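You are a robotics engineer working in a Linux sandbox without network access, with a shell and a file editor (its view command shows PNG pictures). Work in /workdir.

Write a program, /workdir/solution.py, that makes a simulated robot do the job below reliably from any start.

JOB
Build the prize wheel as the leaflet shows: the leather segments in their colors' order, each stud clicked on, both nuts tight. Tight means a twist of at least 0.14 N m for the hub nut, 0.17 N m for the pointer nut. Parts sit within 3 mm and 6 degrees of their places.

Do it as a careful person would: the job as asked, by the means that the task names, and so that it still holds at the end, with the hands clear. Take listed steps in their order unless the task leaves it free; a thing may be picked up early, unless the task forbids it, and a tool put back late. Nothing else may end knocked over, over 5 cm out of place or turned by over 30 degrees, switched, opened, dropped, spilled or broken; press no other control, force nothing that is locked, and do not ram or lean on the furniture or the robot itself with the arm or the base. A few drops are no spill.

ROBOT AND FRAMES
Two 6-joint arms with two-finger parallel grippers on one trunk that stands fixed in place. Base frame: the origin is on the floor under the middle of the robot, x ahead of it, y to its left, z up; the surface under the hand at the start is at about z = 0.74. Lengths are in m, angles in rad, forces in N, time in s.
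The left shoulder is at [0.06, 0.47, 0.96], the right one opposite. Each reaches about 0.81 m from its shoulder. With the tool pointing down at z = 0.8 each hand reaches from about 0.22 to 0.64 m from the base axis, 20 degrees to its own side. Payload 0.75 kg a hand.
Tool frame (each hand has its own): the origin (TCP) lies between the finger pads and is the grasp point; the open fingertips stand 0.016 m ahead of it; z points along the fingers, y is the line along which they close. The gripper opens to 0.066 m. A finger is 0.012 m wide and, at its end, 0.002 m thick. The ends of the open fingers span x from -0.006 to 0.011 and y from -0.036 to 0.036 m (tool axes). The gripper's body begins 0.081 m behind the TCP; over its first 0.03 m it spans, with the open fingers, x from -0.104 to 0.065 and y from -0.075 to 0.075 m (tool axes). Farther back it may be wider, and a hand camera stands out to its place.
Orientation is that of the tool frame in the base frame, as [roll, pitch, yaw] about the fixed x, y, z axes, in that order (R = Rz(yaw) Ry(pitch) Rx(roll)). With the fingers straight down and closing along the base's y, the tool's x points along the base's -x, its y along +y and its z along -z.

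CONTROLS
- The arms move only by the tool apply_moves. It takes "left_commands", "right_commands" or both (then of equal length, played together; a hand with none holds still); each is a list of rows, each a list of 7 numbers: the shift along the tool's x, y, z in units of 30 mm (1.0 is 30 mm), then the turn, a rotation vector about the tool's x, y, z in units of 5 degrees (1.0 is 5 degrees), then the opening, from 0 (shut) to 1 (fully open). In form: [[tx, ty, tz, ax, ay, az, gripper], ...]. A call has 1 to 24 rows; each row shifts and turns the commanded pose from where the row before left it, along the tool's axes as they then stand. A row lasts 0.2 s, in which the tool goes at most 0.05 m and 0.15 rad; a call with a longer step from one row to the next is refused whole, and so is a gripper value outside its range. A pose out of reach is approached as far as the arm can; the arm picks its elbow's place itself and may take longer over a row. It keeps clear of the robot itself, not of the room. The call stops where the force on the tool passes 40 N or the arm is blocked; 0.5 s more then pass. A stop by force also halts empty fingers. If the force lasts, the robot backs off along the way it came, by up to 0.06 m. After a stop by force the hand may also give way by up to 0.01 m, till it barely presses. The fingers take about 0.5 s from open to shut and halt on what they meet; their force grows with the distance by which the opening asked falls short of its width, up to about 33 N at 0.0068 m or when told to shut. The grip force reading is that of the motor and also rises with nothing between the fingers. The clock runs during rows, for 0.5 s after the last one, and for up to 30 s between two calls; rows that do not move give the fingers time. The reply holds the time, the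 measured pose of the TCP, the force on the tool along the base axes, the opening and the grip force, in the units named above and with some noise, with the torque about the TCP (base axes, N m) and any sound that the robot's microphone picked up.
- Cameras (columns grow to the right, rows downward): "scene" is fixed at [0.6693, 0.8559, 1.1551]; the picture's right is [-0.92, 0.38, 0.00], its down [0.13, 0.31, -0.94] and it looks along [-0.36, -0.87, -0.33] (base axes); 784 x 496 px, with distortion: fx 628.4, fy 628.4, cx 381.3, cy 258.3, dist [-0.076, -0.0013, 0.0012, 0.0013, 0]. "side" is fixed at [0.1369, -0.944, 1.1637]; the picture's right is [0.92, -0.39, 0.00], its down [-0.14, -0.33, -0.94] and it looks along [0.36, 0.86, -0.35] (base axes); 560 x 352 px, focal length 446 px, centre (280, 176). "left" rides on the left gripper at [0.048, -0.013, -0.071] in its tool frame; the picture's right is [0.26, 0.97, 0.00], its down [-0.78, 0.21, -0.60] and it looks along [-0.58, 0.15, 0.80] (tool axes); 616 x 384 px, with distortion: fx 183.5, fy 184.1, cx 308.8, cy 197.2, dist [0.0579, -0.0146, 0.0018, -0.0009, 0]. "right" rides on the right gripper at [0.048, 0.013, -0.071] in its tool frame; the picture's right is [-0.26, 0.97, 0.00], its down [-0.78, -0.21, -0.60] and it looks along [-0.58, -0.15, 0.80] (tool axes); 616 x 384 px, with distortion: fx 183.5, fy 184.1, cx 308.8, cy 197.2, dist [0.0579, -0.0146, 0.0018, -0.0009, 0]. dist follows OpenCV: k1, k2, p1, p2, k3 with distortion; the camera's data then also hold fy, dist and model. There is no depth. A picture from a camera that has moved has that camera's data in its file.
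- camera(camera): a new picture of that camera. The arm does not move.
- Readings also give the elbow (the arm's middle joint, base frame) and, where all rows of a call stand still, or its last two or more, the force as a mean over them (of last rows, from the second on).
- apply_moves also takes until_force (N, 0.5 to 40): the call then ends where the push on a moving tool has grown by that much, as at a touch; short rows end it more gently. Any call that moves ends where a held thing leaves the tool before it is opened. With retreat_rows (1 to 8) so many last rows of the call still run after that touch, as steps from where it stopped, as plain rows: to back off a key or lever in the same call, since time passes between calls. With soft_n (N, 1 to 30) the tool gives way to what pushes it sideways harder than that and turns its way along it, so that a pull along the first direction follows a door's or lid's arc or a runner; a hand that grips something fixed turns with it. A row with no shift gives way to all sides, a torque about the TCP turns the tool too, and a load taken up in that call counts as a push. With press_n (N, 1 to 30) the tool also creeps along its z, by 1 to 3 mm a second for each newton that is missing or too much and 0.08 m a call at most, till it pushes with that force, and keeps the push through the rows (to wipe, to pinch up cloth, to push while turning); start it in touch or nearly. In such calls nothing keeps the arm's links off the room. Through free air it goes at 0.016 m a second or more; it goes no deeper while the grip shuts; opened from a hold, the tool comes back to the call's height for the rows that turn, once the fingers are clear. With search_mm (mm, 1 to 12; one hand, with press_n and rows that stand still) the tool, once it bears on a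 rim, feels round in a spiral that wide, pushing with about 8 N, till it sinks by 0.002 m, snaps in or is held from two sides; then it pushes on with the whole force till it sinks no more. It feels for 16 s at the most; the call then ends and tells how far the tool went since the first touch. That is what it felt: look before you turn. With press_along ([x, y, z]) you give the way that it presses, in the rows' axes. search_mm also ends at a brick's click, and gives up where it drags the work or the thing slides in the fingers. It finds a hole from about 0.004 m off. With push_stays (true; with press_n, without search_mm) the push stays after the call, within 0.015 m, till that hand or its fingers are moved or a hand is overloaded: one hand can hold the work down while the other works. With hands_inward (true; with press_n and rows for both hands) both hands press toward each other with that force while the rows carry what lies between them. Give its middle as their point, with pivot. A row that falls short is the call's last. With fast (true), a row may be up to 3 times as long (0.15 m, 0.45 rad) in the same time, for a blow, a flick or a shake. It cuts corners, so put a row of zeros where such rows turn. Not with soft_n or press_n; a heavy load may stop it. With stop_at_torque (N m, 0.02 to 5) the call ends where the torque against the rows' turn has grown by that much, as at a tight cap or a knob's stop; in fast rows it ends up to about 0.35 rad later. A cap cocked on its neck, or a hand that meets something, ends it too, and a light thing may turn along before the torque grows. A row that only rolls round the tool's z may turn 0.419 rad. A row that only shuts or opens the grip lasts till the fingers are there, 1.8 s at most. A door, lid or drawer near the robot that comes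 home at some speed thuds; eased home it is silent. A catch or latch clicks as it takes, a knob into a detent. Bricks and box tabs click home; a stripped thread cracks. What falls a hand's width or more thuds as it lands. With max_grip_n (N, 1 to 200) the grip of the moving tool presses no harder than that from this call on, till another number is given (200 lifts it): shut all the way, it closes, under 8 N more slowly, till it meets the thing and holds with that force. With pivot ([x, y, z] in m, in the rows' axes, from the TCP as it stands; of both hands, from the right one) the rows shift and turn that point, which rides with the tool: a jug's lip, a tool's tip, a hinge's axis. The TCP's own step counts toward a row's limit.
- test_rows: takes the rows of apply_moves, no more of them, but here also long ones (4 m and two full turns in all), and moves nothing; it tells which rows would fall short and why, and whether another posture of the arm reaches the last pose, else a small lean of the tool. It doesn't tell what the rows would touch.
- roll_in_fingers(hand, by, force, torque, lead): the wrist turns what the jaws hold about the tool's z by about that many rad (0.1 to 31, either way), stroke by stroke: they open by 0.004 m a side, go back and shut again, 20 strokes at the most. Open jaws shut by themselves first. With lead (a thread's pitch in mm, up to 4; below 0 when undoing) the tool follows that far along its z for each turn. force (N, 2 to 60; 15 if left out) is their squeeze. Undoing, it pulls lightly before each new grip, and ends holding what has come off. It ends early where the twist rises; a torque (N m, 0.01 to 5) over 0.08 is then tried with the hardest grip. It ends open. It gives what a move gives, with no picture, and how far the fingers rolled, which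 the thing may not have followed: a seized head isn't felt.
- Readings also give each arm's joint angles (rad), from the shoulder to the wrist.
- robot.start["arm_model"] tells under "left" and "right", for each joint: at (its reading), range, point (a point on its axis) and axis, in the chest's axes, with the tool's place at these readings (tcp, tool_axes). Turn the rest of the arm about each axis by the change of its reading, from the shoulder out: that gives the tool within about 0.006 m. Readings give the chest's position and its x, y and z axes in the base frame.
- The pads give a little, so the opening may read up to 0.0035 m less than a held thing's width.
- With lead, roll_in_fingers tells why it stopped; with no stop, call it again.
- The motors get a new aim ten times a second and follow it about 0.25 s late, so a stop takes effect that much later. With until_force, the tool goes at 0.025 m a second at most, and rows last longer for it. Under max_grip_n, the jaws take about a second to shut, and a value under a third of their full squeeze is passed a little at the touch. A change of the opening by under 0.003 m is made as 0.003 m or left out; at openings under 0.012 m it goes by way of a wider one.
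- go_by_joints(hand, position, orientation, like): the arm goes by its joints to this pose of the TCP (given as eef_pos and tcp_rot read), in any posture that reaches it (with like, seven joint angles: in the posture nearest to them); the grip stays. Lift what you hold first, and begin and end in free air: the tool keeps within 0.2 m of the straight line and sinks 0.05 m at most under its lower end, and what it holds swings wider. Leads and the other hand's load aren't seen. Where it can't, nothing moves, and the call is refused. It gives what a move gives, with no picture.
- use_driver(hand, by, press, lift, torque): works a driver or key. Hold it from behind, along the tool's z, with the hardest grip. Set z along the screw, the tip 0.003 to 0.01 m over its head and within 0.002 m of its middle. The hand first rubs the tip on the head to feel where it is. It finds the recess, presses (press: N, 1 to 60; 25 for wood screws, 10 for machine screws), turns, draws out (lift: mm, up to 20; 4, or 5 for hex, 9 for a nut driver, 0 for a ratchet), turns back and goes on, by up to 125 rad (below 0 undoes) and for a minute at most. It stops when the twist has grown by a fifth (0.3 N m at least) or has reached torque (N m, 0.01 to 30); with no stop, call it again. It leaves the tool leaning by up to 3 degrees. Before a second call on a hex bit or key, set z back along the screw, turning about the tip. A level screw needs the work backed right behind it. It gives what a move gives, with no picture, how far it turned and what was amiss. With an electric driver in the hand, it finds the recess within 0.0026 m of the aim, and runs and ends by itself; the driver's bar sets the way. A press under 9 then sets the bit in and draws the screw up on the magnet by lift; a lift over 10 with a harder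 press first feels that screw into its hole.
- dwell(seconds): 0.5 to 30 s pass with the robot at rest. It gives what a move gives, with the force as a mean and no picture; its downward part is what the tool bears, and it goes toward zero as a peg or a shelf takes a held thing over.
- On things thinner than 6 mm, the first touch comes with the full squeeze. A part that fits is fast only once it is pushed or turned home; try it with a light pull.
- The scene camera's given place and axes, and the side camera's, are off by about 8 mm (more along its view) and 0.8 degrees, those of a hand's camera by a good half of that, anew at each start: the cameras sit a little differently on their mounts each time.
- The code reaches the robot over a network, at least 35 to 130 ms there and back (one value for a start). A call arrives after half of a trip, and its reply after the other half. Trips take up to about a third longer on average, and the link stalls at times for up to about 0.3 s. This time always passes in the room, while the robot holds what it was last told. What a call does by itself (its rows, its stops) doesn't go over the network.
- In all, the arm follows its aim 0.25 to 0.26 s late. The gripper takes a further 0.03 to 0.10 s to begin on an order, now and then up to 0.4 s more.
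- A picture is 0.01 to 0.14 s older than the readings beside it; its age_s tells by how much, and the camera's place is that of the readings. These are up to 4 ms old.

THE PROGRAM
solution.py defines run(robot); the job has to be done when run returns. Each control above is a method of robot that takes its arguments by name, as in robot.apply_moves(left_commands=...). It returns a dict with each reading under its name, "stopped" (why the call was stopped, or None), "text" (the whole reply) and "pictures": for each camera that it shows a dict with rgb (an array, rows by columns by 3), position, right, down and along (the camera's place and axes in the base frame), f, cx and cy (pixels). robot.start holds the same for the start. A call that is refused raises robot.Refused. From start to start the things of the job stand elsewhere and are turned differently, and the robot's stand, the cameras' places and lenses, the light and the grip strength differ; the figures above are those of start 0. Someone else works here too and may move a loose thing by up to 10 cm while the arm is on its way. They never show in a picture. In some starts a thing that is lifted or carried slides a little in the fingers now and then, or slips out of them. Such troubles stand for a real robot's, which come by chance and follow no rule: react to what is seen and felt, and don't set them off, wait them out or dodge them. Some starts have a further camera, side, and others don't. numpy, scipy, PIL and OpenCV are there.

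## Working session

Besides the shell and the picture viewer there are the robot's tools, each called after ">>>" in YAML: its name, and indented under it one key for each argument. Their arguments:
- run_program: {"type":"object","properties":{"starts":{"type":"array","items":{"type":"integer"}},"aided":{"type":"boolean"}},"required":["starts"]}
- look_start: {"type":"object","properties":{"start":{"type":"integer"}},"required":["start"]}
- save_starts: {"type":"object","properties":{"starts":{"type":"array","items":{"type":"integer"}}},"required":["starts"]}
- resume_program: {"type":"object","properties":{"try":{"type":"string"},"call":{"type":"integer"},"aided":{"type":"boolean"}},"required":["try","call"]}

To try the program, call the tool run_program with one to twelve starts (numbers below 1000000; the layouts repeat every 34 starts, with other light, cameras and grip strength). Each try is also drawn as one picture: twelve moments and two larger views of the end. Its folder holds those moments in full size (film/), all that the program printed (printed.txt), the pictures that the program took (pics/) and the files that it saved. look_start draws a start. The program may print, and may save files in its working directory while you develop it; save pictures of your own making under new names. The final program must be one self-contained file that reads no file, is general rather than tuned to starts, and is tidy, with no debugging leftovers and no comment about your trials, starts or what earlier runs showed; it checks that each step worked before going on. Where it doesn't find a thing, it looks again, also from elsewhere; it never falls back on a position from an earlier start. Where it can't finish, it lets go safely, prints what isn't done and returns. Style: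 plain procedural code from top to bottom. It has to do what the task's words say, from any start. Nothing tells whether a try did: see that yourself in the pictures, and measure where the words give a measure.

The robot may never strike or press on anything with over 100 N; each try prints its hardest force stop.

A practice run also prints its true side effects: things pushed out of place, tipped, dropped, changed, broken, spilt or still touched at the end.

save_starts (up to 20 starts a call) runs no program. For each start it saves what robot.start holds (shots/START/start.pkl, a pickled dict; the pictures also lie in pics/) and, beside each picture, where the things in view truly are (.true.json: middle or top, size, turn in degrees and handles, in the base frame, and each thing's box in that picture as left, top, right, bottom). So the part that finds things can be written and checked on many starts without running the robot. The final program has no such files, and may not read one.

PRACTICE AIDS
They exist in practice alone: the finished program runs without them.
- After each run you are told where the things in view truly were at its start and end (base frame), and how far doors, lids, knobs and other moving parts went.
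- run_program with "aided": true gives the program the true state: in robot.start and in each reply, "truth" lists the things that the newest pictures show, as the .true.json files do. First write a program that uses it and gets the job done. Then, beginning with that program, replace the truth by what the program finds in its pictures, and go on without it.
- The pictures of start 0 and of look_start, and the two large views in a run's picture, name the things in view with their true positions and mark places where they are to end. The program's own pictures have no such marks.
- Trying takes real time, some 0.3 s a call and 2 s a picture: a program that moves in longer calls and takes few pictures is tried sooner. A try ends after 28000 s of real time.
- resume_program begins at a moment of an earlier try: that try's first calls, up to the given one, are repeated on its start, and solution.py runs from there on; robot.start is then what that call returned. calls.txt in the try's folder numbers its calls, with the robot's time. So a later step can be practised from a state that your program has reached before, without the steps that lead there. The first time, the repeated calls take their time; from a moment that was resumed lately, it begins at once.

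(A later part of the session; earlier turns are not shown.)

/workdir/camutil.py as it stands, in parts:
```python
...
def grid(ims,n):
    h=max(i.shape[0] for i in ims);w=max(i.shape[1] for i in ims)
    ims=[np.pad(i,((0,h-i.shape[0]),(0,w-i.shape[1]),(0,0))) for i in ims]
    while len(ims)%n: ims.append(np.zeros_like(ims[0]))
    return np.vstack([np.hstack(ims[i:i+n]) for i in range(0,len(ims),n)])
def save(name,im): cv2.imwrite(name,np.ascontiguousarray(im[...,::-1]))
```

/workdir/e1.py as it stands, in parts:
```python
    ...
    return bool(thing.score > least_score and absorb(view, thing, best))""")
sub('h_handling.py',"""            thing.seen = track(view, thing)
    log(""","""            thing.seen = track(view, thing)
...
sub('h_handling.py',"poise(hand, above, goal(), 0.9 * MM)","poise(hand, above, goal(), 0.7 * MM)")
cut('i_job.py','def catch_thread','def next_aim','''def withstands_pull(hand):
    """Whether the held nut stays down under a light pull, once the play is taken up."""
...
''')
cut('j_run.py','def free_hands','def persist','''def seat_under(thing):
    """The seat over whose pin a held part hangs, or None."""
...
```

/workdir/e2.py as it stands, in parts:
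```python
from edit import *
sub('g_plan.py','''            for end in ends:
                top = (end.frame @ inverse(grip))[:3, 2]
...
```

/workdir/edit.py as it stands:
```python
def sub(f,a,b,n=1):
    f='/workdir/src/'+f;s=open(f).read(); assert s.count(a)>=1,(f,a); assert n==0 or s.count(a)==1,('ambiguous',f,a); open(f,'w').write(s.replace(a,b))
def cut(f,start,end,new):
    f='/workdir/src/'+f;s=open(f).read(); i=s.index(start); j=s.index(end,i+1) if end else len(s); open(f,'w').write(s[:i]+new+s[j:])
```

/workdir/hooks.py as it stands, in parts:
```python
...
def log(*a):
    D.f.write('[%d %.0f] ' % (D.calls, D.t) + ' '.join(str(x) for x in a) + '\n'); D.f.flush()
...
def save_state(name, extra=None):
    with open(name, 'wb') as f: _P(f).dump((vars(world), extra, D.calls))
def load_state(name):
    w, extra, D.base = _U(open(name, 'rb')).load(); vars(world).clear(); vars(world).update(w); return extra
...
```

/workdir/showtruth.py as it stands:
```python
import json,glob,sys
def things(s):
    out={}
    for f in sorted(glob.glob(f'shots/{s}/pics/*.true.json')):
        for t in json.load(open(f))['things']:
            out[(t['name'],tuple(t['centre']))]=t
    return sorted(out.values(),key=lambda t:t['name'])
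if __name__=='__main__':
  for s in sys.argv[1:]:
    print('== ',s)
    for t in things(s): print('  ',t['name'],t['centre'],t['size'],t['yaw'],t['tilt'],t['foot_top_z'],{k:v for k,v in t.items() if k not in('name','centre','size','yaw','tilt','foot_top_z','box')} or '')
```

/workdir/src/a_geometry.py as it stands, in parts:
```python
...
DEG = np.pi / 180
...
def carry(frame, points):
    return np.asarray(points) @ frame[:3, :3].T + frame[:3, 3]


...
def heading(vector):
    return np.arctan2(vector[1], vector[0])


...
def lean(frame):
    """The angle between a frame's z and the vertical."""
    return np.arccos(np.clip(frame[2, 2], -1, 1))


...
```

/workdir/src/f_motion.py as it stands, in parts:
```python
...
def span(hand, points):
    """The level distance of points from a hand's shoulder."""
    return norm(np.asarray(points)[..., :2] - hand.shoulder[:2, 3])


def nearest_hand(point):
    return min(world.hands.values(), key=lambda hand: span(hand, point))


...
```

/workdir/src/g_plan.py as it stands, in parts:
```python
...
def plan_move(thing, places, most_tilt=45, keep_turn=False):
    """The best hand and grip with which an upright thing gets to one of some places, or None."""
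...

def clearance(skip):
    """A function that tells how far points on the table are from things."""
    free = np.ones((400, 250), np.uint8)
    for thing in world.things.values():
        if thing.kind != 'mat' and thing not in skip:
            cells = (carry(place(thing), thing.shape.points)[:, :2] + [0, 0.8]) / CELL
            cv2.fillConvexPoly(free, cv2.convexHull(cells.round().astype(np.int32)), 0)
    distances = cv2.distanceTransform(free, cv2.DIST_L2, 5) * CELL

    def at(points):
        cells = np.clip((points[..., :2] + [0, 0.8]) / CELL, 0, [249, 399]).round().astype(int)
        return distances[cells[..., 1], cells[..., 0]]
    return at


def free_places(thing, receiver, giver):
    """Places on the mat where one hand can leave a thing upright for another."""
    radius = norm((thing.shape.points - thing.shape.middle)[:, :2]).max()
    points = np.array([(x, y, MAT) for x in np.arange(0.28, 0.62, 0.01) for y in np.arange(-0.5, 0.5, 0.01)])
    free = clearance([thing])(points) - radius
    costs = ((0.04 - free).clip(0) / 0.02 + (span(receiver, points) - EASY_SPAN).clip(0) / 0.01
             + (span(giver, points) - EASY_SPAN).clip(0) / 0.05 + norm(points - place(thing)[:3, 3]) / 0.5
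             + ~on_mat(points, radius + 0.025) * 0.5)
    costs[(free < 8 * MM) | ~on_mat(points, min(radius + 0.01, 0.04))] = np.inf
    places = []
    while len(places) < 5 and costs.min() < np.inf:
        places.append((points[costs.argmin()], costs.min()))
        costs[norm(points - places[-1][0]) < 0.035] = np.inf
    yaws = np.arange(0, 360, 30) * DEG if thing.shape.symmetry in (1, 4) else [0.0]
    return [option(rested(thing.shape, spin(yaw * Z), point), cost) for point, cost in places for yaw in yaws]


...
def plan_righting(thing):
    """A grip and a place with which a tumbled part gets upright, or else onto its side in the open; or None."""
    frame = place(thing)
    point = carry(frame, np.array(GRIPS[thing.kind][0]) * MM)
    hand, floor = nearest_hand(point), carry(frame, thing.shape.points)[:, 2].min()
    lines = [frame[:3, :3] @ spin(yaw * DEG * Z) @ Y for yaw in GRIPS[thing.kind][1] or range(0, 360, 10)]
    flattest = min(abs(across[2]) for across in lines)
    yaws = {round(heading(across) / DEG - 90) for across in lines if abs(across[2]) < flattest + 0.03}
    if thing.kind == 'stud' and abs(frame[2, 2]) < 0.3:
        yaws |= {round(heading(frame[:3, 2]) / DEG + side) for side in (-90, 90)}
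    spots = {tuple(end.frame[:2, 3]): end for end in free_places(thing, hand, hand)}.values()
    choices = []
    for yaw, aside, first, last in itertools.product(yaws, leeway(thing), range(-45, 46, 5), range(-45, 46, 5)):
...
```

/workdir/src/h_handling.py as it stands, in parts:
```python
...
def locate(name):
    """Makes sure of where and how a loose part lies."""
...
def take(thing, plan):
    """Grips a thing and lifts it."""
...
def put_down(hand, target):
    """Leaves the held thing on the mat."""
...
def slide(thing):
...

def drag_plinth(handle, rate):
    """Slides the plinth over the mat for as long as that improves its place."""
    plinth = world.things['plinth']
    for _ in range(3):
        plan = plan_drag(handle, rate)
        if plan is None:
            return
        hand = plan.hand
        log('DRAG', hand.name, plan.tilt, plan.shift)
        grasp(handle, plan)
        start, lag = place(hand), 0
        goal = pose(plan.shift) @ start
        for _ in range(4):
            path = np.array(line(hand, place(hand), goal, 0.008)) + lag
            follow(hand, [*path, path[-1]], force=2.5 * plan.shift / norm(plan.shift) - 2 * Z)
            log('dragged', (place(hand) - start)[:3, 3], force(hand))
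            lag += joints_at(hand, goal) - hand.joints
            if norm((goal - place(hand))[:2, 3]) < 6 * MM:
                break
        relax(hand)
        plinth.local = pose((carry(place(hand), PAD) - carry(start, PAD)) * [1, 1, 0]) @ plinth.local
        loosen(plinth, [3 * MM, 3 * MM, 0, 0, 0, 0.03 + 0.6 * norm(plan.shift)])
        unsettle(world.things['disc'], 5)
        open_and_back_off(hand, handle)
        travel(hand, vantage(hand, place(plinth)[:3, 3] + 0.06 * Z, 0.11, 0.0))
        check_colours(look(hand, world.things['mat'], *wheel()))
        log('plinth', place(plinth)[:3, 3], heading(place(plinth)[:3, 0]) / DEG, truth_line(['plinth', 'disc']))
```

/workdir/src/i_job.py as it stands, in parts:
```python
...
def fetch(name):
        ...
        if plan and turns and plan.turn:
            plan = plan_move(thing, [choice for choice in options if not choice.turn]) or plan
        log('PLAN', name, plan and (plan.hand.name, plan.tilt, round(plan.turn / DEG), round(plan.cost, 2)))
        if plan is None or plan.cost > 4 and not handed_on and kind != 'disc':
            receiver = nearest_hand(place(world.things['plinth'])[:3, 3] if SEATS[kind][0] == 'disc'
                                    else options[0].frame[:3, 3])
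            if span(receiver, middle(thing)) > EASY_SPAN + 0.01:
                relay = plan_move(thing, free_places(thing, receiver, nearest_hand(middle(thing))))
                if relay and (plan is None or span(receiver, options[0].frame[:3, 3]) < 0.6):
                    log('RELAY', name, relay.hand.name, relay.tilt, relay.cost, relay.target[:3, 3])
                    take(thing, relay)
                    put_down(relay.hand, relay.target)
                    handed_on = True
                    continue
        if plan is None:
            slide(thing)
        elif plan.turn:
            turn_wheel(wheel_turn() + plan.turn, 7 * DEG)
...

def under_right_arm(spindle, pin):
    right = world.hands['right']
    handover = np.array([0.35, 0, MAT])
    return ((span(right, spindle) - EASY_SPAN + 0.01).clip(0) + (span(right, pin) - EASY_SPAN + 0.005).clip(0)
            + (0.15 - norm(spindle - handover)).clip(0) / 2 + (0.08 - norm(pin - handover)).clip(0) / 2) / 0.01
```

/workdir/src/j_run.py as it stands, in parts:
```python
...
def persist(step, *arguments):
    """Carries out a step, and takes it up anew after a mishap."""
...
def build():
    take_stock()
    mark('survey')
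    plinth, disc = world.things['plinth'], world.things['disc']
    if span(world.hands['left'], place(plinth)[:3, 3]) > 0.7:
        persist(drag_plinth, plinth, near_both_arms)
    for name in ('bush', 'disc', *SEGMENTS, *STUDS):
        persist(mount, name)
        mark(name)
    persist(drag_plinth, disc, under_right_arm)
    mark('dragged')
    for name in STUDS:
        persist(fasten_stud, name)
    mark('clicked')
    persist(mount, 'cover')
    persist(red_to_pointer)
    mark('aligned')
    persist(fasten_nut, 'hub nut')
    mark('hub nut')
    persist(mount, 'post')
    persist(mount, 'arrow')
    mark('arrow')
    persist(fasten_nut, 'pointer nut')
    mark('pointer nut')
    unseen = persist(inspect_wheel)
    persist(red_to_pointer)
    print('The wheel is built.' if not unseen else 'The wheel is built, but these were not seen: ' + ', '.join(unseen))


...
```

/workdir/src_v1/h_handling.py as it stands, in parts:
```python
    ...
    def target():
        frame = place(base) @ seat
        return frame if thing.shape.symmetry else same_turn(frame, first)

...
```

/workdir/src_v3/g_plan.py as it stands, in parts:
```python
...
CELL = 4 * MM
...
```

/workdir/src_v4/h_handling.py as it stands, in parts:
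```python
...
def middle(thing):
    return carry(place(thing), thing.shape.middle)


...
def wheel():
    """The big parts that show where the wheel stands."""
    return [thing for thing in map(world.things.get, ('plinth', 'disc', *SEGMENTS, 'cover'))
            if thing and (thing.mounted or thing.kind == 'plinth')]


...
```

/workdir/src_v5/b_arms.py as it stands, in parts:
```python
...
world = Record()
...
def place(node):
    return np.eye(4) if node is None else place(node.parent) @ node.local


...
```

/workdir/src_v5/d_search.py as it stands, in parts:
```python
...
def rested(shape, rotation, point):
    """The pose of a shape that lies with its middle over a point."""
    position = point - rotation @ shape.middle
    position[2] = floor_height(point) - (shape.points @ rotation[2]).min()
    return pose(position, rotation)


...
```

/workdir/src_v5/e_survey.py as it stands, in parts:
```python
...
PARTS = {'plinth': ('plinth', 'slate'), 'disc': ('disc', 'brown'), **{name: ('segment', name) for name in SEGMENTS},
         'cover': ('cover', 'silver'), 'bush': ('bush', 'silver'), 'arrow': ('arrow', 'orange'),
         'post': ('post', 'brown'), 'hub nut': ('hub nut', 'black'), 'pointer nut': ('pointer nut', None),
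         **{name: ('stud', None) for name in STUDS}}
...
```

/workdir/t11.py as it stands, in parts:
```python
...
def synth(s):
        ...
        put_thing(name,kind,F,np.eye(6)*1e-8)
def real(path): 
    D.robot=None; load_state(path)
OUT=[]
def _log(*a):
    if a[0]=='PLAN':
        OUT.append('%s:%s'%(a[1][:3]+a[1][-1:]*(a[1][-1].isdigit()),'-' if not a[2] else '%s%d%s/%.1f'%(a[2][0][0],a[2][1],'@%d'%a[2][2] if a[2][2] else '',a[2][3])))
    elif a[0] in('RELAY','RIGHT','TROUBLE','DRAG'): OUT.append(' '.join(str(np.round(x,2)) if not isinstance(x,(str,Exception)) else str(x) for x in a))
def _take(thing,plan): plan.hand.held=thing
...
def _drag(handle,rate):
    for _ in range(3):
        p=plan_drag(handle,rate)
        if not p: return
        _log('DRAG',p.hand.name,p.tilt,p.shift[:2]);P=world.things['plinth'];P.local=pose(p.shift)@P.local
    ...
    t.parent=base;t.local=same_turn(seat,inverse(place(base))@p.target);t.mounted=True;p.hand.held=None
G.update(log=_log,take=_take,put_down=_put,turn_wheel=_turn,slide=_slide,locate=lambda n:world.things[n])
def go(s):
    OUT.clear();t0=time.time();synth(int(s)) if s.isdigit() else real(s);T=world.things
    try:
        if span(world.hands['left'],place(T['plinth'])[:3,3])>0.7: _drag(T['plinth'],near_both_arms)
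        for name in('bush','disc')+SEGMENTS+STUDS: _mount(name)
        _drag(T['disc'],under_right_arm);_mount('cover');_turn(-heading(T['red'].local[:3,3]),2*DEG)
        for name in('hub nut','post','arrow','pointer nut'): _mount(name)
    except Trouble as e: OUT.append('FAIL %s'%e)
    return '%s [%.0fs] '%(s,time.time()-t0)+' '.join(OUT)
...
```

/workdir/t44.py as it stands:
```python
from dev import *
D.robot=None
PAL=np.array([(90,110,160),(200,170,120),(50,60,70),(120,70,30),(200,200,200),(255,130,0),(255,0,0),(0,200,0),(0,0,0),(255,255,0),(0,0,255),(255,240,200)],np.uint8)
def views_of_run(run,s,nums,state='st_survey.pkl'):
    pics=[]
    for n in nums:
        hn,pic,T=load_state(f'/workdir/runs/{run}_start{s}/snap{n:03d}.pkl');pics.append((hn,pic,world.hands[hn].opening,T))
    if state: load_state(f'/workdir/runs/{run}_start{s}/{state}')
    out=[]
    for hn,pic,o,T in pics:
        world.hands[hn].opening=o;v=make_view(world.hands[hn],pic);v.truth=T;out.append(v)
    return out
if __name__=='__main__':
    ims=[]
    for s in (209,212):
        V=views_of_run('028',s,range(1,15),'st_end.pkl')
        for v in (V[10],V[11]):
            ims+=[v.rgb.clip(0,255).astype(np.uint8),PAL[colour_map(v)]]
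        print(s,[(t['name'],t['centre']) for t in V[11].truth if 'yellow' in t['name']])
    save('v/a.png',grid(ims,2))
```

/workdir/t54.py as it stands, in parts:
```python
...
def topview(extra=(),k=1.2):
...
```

View /workdir/v/a.png

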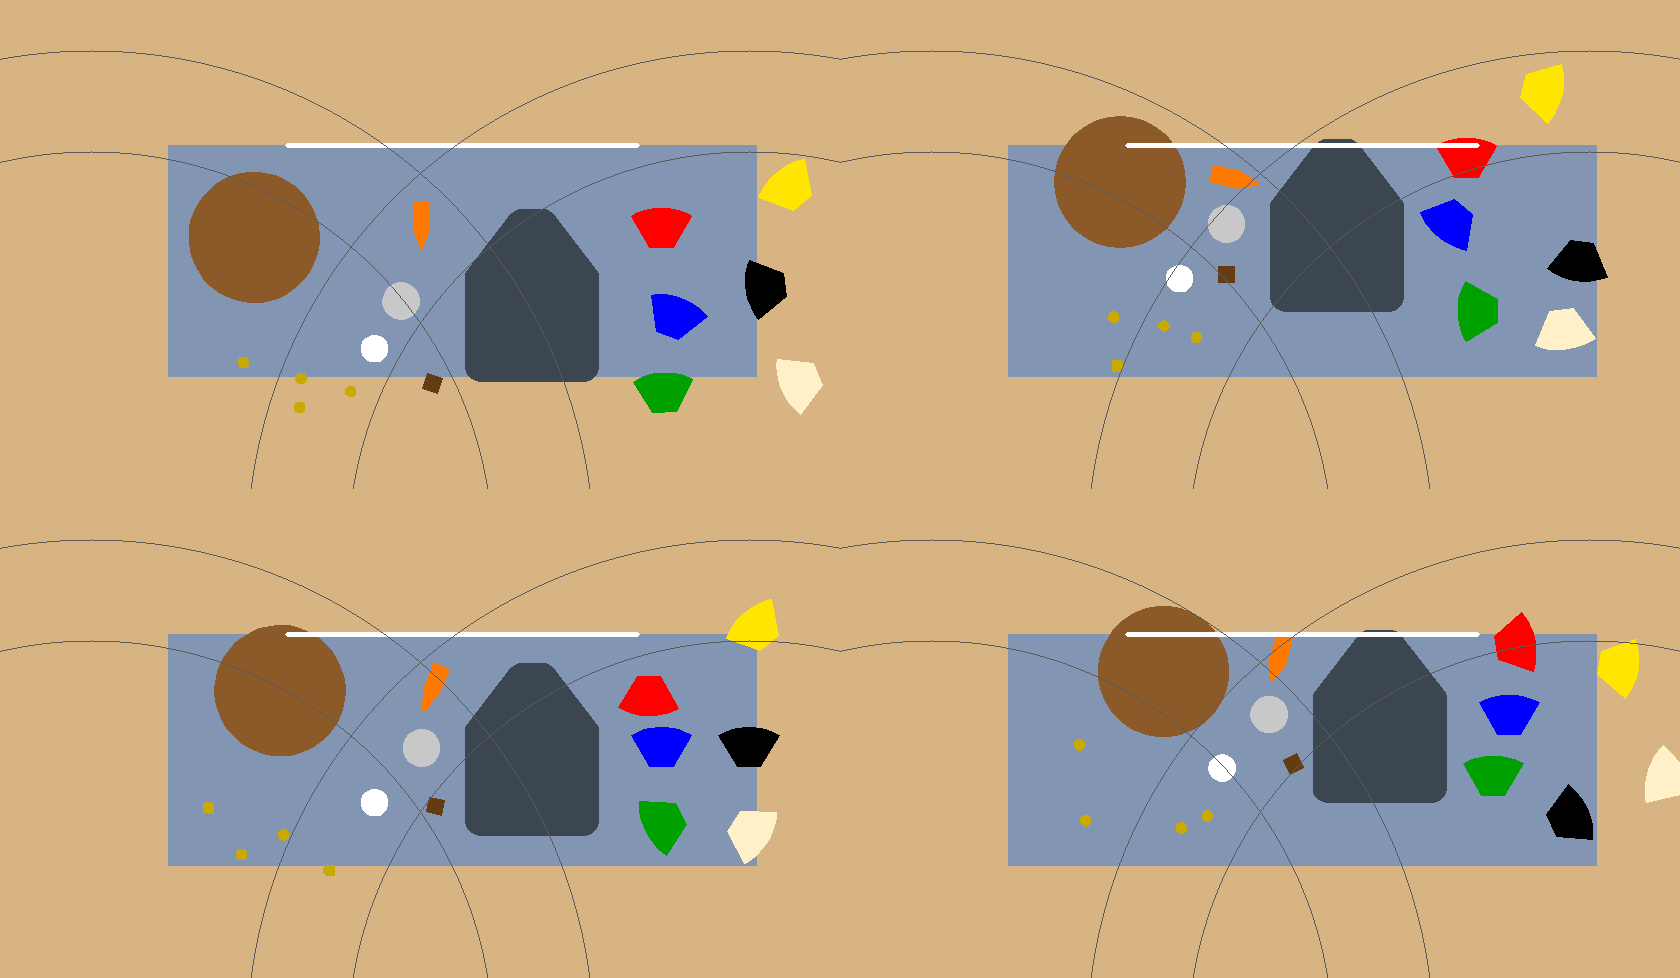

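```bash
cd /workdir && cat > e3.py <<'E'
from edit import *
cut('g_plan.py','def clearance(skip):','    distances = cv2.distanceTransform','''def footprint(thing):
    return carry(place(thing), thing.shape.points)


def clearance(skip, *reserved):
    """A function that tells how far points on the table are from things and from reserved areas."""
    free = np.ones((400, 250), np.uint8)
    others = [footprint(thing) for thing in world.things.values() if thing.kind != 'mat' and thing not in skip]
    for points in (*others, *reserved):
        cells = (points[:, :2] + [0, 0.8]) / CELL
        cv2.fillConvexPoly(free, cv2.convexHull(cells.round().astype(np.int32)), 0)
''')
sub('g_plan.py','def free_places(thing, receiver, giver):','def free_places(thing, receiver, giver, *reserved):')
sub('g_plan.py','free = clearance([thing])(points) - radius','free = clearance([thing], *reserved)(points) - radius')
sub('g_plan.py','carry(frame, thing.shape.points)[:, 2].min()','footprint(thing)[:, 2].min()')
sub('h_handling.py','''def drag_plinth(handle, rate):''','''def make_way(shift):
    """Sets aside the loose parts that lie where the plinth is to slide."""
    lane = footprint(world.things['plinth']) + shift
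    from_lane = clearance(list(world.things.values()), lane)
    for name, thing in list(world.things.items()):
        if name in PARTS and thing not in wheel() and from_lane(footprint(thing)).min() < 0.02:
            hand = nearest_hand(middle(locate(name)))
            plan = lean(place(thing)) < 30 * DEG and plan_move(thing, free_places(thing, hand, hand, lane))
            if plan:
                log('ASIDE', name, plan.hand.name, plan.tilt, plan.target[:3, 3])
                take(thing, plan)
                put_down(plan.hand, plan.target)


def drag_plinth(handle, rate):''')
sub('i_job.py','''def under_right_arm(''','''def bring_plinth_near():
    """Slides the plinth to where the left arm reaches over it, if need be after clearing its way."""
    plinth = world.things['plinth']
    for attempt in range(3):
        excess = span(world.hands['left'], place(plinth)[:3, 3]) - 0.7
        if excess > 0.01 * attempt:
            if attempt:
                make_way((excess + 0.005) * Y)
            drag_plinth(plinth, near_both_arms)


def under_right_arm(''')
sub('i_job.py','''                if relay and (plan is None or span(receiver, options[0].frame[:3, 3]) < 0.6):
''','''                gain = relay and span(receiver, middle(thing)) - span(receiver, relay.target[:3, 3]) > 0.015
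                if gain and (plan is None or span(receiver, options[0].frame[:3, 3]) < 0.6):
''')
sub('j_run.py','''    plinth, disc = world.things['plinth'], world.things['disc']
    if span(world.hands['left'], place(plinth)[:3, 3]) > 0.7:
        persist(drag_plinth, plinth, near_both_arms)
''','''    persist(bring_plinth_near)
''')
sub('j_run.py','persist(drag_plinth, disc, under_right_arm)',"persist(drag_plinth, world.things['disc'], under_right_arm)")
E
python3 e3.py && python3 - <<'E'
s=open('t11.py').read()
s=s.replace("        if span(world.hands['left'],place(T['plinth'])[:3,3])>0.7: _drag(T['plinth'],near_both_arms)\n","        bring_plinth_near();OUT.append('span %.3f'%span(world.hands['left'],place(T['plinth'])[:3,3]))\n")
s=s.replace("G.update(log=_log,","G.update(drag_plinth=_drag,log=_log,").replace("'TROUBLE','DRAG')","'TROUBLE','DRAG','ASIDE')")
open('t11.py','w').write(s)
E
python3 lint.py 2>&1 | grep -v "unused local" | head; time python3 t11.py runs/031_start224/st_survey.pkl 9 24 26 29 20
```

```text
unused ['CUBE', 'load_state', 'os', 'run']
runs/031_start224/st_survey.pkl [126s] DRAG right 0 [-0.05  0.01] ASIDE cover right 10 [ 0.57 -0.29  0.75] ASIDE post right 0 [ 0.43 -0.45  0.75] ASIDE stud 2 right -10 [ 0.42 -0.34  0.75] ASIDE stud 3 right 0 [ 0.36 -0.02  0.75] ASIDE stud 5 right 0 [ 0.37 -0.46  0.75] DRAG right 0 [0.   0.06] span 0.695 bus:r10/1.7 dis:l-40/3.3 blu:r0/1.3 cre:r0/1.5 red:r0/1.4 gre:r0/1.1 bla:r0/1.4 yel:r0/1.9 stu1:r5/1.7 stu2:r0/1.2 stu3:r0/1.3 stu4:l-35/3.7 stu5:r0/1.2 stu6:l-25@-105/4.6 RELAY stud 6 left 0 0.86 [0.35 0.   0.75] stu6:r0/1.2 DRAG right 0 [ 0.   -0.02] DRAG right 0 [ 0.   -0.02] cov:r0/0.0 Dr hub:- RELAY hub nut left 0 0.84 [ 0.36 -0.01  0.75] hub:r0/0.0 pos:r0/0.0 arr:- SLIDE 75mm 35 arr:r25/2.1 poi:- RELAY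 pointer nut left 0 0.71 [ 0.35 -0.01  0.75] poi:r0/0.0
9 [3s] DRAG right 0 [0.02 0.04] DRAG right 0 [0.   0.01] span 0.683 bus:r15/2.1 dis:l-35/2.8 blu:r0/1.2 cre:r0/1.6 red:r0/1.5 gre:- FAIL noslide green
24 [63s] DRAG right 0 [-0.08  0.03] span 0.658 bus:l25/3.0 dis:l25/2.0 blu:r0/1.2 cre:r0/1.4 red:r25@-45/4.8 RELAY red right 25 2.53 [ 0.57 -0.3   0.75] red:r0@-75/2.5 Dr Dr red:r0/1.1 gre:r0/1.8 bla:r0/1.5 yel:r-30@30/4.5 RELAY yellow right -30 2.81 [ 0.54 -0.38  0.75] yel:r0/1.2 stu1:l10/2.0 stu2:l15/2.2 stu3:l10@60/3.2 Dr stu3:l10/2.0 RIGHT stud 4 left 3.0 10.0 stu4:l10@75/3.2 Dr Dr stu4:l10/1.9 stu5:l20/3.0 stu6:l10@120/3.5 Dr Dr stu6:l10/1.9 DRAG right 0 [-0.02 -0.11] cov:- RELAY cover left 20 2.5 [ 0.37 -0.02  0.75] cov:r0/0.0 Dr Dr hub:- RELAY hub nut left 0 1.13 [ 0.36 -0.01  0.75] hub:r0/0.0 pos:r-30/2.7 arr:- SLIDE 76mm 35 arr:- RELAY arrow left 20 2.7 [0.35 0.01 0.75] arr:r0/0.2 poi:- RELAY pointer nut left 0 0.89 [ 0.35 -0.01  0.75] poi:r0/0.0
26 [154s] DRAG right 0 [-0.05  0.01] span 0.707 bus:r20/2.5 dis:l-40/3.5 blu:r0/1.3 cre:r0/1.2 red:r0/1.4 gre:r0/1.1 bla:r0/1.4 yel:r-10/2.3 RIGHT stud 1 left 3.12 10.0 stu1:l-25/3.2 RIGHT stud 2 left 10.88 90.0 RIGHT stud 2 left 3.02 10.0 stu2:r25/3.0 stu3:l-40/4.2 RELAY stud 3 left 0 1.01 [0.33 0.   0.75] stu3:r0/1.2 stu4:l-25@-60/4.4 RELAY stud 4 left 0 0.89 [0.34 0.   0.75] stu4:r0/1.2 stu5:l-40/4.3 RELAY stud 5 left 0 1.12 [0.34 0.   0.75] stu5:r0/1.2 stu6:l-25@-135/4.9 RELAY stud 6 left 0 1.12 [0.34 0.   0.75] stu6:r0/1.2 DRAG right 0 [ 0.  -0.1] cov:r20/1.6 Dr Dr Dr hub:- RELAY hub nut left 0 1.48 [0.34 0.   0.75] hub:r0/0.0 pos:r0/0.1 arr:- SLIDE 65mm 35 arr:r15/1.5 poi:- RELAY pointer nut left 0 0.89 [ 0.35 -0.01  0.75] poi:r0/0.0
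29 [77s] DRAG right 0 [-0.1  0. ] ASIDE post right 5 [ 0.56 -0.26  0.75] DRAG right 0 [0.   0.06] DRAG right 0 [0.   0.01] span 0.663 bus:r25/2.9 dis:l30/2.0 blu:r0/1.3 cre:r0/1.5 red:r5/2.0 gre:r0/1.5 bla:r0/1.5 yel:r-5/4.8 stu1:l10/2.0 stu2:l15/2.5 stu3:l25/2.9 stu4:r20/2.6 stu5:l10@105/3.5 Dr Dr stu5:l10/2.0 stu6:l10@120/3.6 Dr Dr stu6:l10/2.0 DRAG right 0 [ 0.  -0.1] cov:r25/2.0 Dr hub:- RELAY hub nut left 0 1.13 [ 0.36 -0.01  0.75] hub:r0/0.0 pos:r0/0.0 arr:- FAIL noslide arrow
20 [80s] DRAG right 0 [-0.05  0.02] DRAG right 0 [0.   0.01] ASIDE cover right 15 [ 0.57 -0.28  0.75] ASIDE post right 0 [ 0.42 -0.33  0.75] DRAG right 0 [0.03 0.05] DRAG right 0 [0.   0.01] DRAG right 0 [-0.01  0.01] span 0.683 bus:r10/1.8 dis:l30/2.6 blu:r0/1.3 cre:r0/1.7 red:r0/1.5 gre:r0/1.1 bla:r0/1.4 yel:r-5/2.0 stu1:l15/2.4 stu2:l20/3.0 RIGHT stud 3 right 11.6 90.0 RIGHT stud 3 right 5.84 25.0 stu3:r0/1.2 stu4:r5/1.7 stu5:l15@105/3.9 Dr Dr stu5:l15/2.4 stu6:l-30/3.4 DRAG right 0 [-0.01 -0.1 ] cov:r0/0.2 Dr Dr hub:- RELAY hub nut left 0 1.13 [ 0.36 -0.01  0.75] hub:r0/0.0 pos:r0/0.2 arr:- SLIDE 42mm 35 arr:r25/1.9 poi:- RELAY pointer nut left 0 0.89 [ 0.35 -0.01  0.75] poi:r0/0.0
real	4m43.994s
user	8m16.596s
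sys	0m0.246s
```

```bash
cd /workdir && python3 - <<'E'
from t62 import *
for s in range(216,228):
    load_state(f'runs/031_start{s}/st_survey.pkl');T=world.things
    print(s,place(T['plinth'])[:2,3],(place(T['mat'])-place(T['plinth']))[:2,3],'%.0f %.0f'%(heading(place(T['mat'])[:3,0])/DEG,heading(place(T['plinth'])[:3,0])/DEG))
E
```

```text
216 [0.45  0.041] [ 0.029 -0.   ] -0 -0
217 [ 0.454 -0.109] [0.029 0.   ] 0 0
218 [ 0.449 -0.117] [0.029 0.   ] -0 0
219 [ 0.454 -0.064] [0.029 0.   ] -0 0
220 [ 0.403 -0.062] [0.03  0.001] 0 0
221 [0.454 0.041] [ 0.029 -0.   ] -0 -0
222 [ 0.357 -0.178] [0.071 0.014] -0 -8
223 [ 0.45  -0.062] [0.029 0.   ] -0 -0
224 [ 0.447 -0.208] [0.029 0.001] 0 0
225 [0.448 0.043] [0.029 0.002] 0 1
226 [0.451 0.041] [ 0.029 -0.   ] 0 -0
227 [ 0.401 -0.01 ] [0.03 0.  ] 0 0
```

```bash
cd /workdir && python3 - <<'E'
s=open('t11.py').read()
s=s.replace("def real(path)","    world.things['mat'].local[:2,3]=world.things['plinth'].local[:2,3]+[0.029,0]\n    for th in world.things.values():\n        if th.kind!='mat': th.local=rested(th.shape,th.local[:3,:3],middle(th))\ndef real(path)")
open('t11.py','w').write(s)
E
grep -n "def rested" -A12 src/*.py | head -30; time timeout 560 python3 t11.py 29 9 25 27 28 30 31 32 33
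```

```text
src/d_search.py:151:def rested(shape, rotation, point):
src/d_search.py-152-    """The pose of a shape that lies with its middle over a point."""
src/d_search.py-153-    position = point - rotation @ shape.middle
src/d_search.py-154-    position[2] = floor_height(point) - (shape.points @ rotation[2]).min()
src/d_search.py-155-    return pose(position, rotation)
src/d_search.py-156-
src/d_search.py-157-
src/d_search.py-158-def resting_doubt(shape, frame, shift=0.03, turn=0.4):
src/d_search.py-159-    """The covariance of a part's pose that its resting on the mat or the table leaves."""
src/d_search.py-160-    outline = carry(frame, shape.points)
src/d_search.py-161-    if 'mat' not in world.things:
src/d_search.py-162-        height, tilt = 5 * MM, 0.03
src/d_search.py-163-    elif outline[:, 2].min() > MAT + 0.01:
29 [55s] DRAG right 0 [-0.05  0.  ] ASIDE cover right 25 [ 0.51 -0.46  0.75] ASIDE post right 5 [ 0.44 -0.5   0.75] DRAG right 0 [0.   0.08] DRAG right 0 [0.   0.01] span 0.674 bus:r30/3.3 dis:l30/2.3 blu:r0/1.3 cre:r0/1.5 red:r5/2.0 gre:r0/1.5 bla:r0@-120/2.8 Dr Dr bla:r0/1.1 yel:r0/1.2 stu1:l-15/4.9 stu2:l20/2.8 stu3:l25/3.6 stu4:r20/2.6 stu5:l15@90/3.7 Dr Dr stu5:l15/2.3 stu6:l15@120/3.9 Dr Dr stu6:l15/2.3 DRAG right 0 [ 0.   -0.21] cov:r0/0.0 Dr Dr hub:- RELAY hub nut left 10 2.69 [ 0.39 -0.03  0.75] hub:r0/0.0 pos:r0/0.0 arr:- FAIL noslide arrow
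9 [71s] DRAG right 0 [-0.05  0.01] DRAG right 0 [0.   0.01] span 0.676 bus:r15/2.1 dis:l-35/2.7 blu:r0/1.2 cre:r0/1.5 red:r0/1.5 gre:r0/1.5 bla:r0/1.3 yel:r0/1.7 stu1:l15/2.2 stu2:l-25/3.2 stu3:l-25/3.3 stu4:r15/2.2 stu5:l15@105/3.7 Dr Dr stu5:l15/2.2 stu6:l15@120/3.8 Dr Dr stu6:l15/2.2 DRAG right 0 [ 0.   -0.01] cov:r15/1.2 Dr hub:- RELAY hub nut left 0 1.48 [ 0.36 -0.01  0.75] hub:r0/0.0 pos:r0/0.1 arr:- SLIDE 71mm 20 arr:r20/1.7 poi:- RELAY pointer nut left 0 0.47 [0.32 0.01 0.75] poi:r0/0.0
25 [91s] span 0.581 bus:l5/1.3 dis:l5/0.5 blu:r5/2.3 cre:r-15/2.5 red:- SLIDE 20mm -35 red:r0@105/3.7 Dl Dl red:r0/2.2 gre:r-15/2.7 bla:r0@120/3.6 Dl Dl bla:r0/2.0 yel:- SLIDE 39mm 35 yel:r35/3.8 stu1:l0/1.2 stu2:l0/1.2 stu3:l5/1.6 stu4:l10/2.0 stu5:l0@75/2.6 Dl Dl stu5:l0/1.2 stu6:l0@60/2.5 Dl stu6:l0/1.2 DRAG left 5 [-0.02  0.  ] DRAG left 0 [-0.02  0.  ] DRAG left 0 [-0.01  0.  ] cov:l0/0.0 Dr Dr hub:l0/0.0 pos:- RELAY post left 20 6.79 [0.36 0.19 0.75] pos:l-25/2.1 arr:l25/2.3 poi:- FAIL noslide pointer nut
27 [83s] span 0.658 bus:l-25/3.4 dis:l25/2.0 blu:r0/1.2 cre:r-10/2.4 red:r0@-120/2.9 Dr Dr red:r0/1.2 gre:r0/1.4 bla:r0/1.8 yel:r0@105/3.2 Dr Dr yel:r0/1.7 stu1:l10/2.1 stu2:l10/2.2 RIGHT stud 3 left 14.03 90.0 RIGHT stud 3 left 3.17 10.0 stu3:l10@60/3.3 Dr stu3:l10/2.1 stu4:r0/1.2 stu5:l10@75/3.2 Dr Dr stu5:l10/1.9 stu6:l10@60/3.1 Dr stu6:l10/1.9 DRAG right 0 [-0.05 -0.13] cov:- RELAY cover left 5 1.3 [ 0.37 -0.02  0.75] cov:r0/0.0 Dr Dr hub:- RELAY hub nut left 0 1.13 [ 0.36 -0.01  0.75] hub:r0/0.0 pos:r-35/2.9 arr:- RELAY arrow left 30 3.67 [ 0.37 -0.03  0.75] arr:r0/0.5 poi:- RELAY pointer nut left 0 1.13 [ 0.36 -0.01  0.75] poi:r0/0.0
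28 [57s] span 0.589 bus:l5/1.7 dis:l10/0.7 blu:r0/1.4 cre:r0/1.2 red:r5/2.4 gre:r0@-135/2.9 Dr Dr gre:r0/1.2 bla:r-10/4.2 RELAY black right -10 3.31 [ 0.48 -0.19  0.75] bla:r0/1.4 yel:r0/1.5 stu1:l0/1.2 stu2:l0/1.2 stu3:l5/1.5 stu4:r0/1.3 stu5:l15/2.4 stu6:l0@75/2.5 Dr Dr stu6:l0/1.2 DRAG right 5 [-0.03 -0.14] cov:l40/3.4 Dr hub:- RELAY hub nut left 0 0.61 [0.31 0.02 0.75] hub:r0/0.0 pos:- RELAY post left 0 0.37 [0.31 0.02 0.75] pos:r0/0.1 arr:- RELAY arrow left -10 2.25 [0.32 0.03 0.75] arr:r0/0.2 poi:- RELAY pointer nut left 0 0.61 [0.31 0.02 0.75] poi:r0/0.0
30 [91s] span 0.658 bus:l-30/3.3 dis:l25/2.0 blu:r0/1.3 cre:r0/1.5 red:r0/1.5 gre:r0@60/2.3 Dr gre:r0/1.1 bla:r0@60/2.6 Dr bla:r0/1.4 yel:r0@-150/3.1 Dr Dr yel:r0/1.3 stu1:l10/2.5 RIGHT stud 2 left 9.61 89.0 RIGHT stud 2 left 3.18 10.0 stu2:l-20/2.9 RIGHT stud 3 left 6.28 20.0 stu3:l20/2.5 RIGHT stud 4 left 10.26 89.0 RIGHT stud 4 left 3.16 10.0 stu4:l10@-105/3.5 Dr Dr stu4:l10/1.9 stu5:l10@-60/3.1 Dr stu5:l10/1.9 stu6:l10@-60/3.1 Dr stu6:l10/1.9 DRAG right 0 [-0.05 -0.13] cov:- RELAY cover left 5 1.3 [ 0.37 -0.02  0.75] cov:r0/0.0 Dr Dr hub:- RELAY hub nut left 0 1.13 [ 0.36 -0.01  0.75] hub:r0/0.0 pos:r-35/2.9 arr:- RELAY arrow left 30 3.67 [ 0.37 -0.03  0.75] arr:r0/0.5 poi:- RELAY pointer nut left 0 1.13 [ 0.36 -0.01  0.75] poi:r0/0.0
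31 [74s] span 0.631 bus:l20/2.5 dis:l20/1.4 blu:r0/1.5 cre:r10/2.4 red:r-5@105/3.9 Dr Dr red:r-5/2.4 gre:r0@75/2.8 Dr Dr gre:r0/1.5 bla:r10/2.1 yel:r0@105/3.0 Dr Dr yel:r0/1.5 stu1:l5/1.5 RIGHT stud 2 left 4.12 15.0 stu2:l5/1.8 stu3:l-20/5.7 RELAY stud 3 left -10 6.94 [ 0.36 -0.01  0.75] stu3:r10/2.0 stu4:r0/1.5 stu5:l5@75/2.9 Dr Dr stu5:l5/1.5 stu6:l5@60/2.8 Dr stu6:l5/1.5 DRAG right 15 [-0.05 -0.22] cov:- RELAY cover left 10 2.14 [ 0.39 -0.03  0.75] cov:r0/0.0 Dr Dr Dr hub:- RELAY hub nut left 0 1.63 [ 0.36 -0.01  0.75] hub:r0/0.0 pos:- RELAY post left 0 1.42 [ 0.36 -0.01  0.75] pos:r0/0.0 arr:- RELAY arrow left 20 3.54 [ 0.41 -0.06  0.75] arr:r0/0.5 poi:- RELAY pointer nut left 0 1.63 [ 0.36 -0.01  0.75] poi:r0/0.0
32 [69s] span 0.581 bus:l5/1.3 dis:l5/0.5 blu:r5/2.3 cre:r10/2.5 red:r-20@135/4.9 Dl Dl red:r-20/3.2 gre:r-10/2.4 bla:r5@75/3.5 Dl Dl bla:r5/2.2 yel:r20/3.0 stu1:l0/1.5 stu2:l0/1.2 RIGHT stud 3 left 10.29 89.02 RIGHT stud 3 left 3.38 15.0 stu3:l5/1.5 stu4:l10/2.0 stu5:l0@-75/2.5 Dl stu5:l0/1.2 stu6:l0@-60/2.4 Dl stu6:l0/1.2 DRAG right 25 [-0.05 -0.23] cov:- RELAY cover left 5 1.47 [ 0.37 -0.02  0.75] cov:r0/0.0 Dr Dr Dr hub:- RELAY hub nut left 0 1.13 [ 0.36 -0.01  0.75] hub:r0/0.0 pos:r-45/3.6 arr:- RELAY arrow left 10 2.26 [ 0.37 -0.03  0.75] arr:r0/0.5 poi:- RELAY pointer nut left 0 1.13 [ 0.36 -0.01  0.75] poi:r0/0.0
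33 [84s] span 0.658 bus:l-25/3.4 dis:l25/2.0 blu:r0/1.2 cre:r0/1.6 red:r-25/3.5 gre:r10/2.2 bla:r0@-120/2.9 Dr Dr bla:r0/1.2 yel:r0/1.4 RIGHT stud 1 left 10.45 90.0 RIGHT stud 1 left 3.15 10.0 stu1:l10/1.9 RIGHT stud 2 left 10.48 90.0 RIGHT stud 2 left 3.17 10.0 stu2:l15/2.3 RIGHT stud 3 left 3.35 10.0 stu3:l10@60/3.1 Dr stu3:l10/1.9 stu4:l10@60/3.1 Dr stu4:l10/1.9 stu5:l10@60/3.1 Dr stu5:l10/1.9 stu6:l10@60/3.1 Dr stu6:l10/1.9 DRAG right 0 [-0.05 -0.13] cov:- RELAY cover left 5 1.3 [ 0.37 -0.02  0.75] cov:r0/0.0 Dr hub:- RELAY hub nut left 0 1.13 [ 0.36 -0.01  0.75] hub:r0/0.0 pos:r-35/2.9 arr:- SLIDE 64mm -35 arr:- RELAY arrow left 0 1.73 [ 0.34 -0.02  0.75] arr:r0/0.8 poi:- RELAY pointer nut left 0 1.13 [ 0.36 -0.01  0.75] poi:r0/0.0
real	6m2.345s
user	11m4.306s
sys	0m0.245s
```

```bash
cd /workdir && cat > t79.py <<'E'
from t11 import *
import t54
def one(s):
    synth(int(s));a=t54.topview(k=0.7);r=go(s);save_state(f'/tmp/fail{s}.pkl');return a,t54.topview(k=0.7)
from multiprocessing import Pool
R=Pool(2).map(one,['25','29'])
save('v/a.png',grid([i for r in R for i in r],2))
E
python3 t79.py
```

```text
(no output)
```

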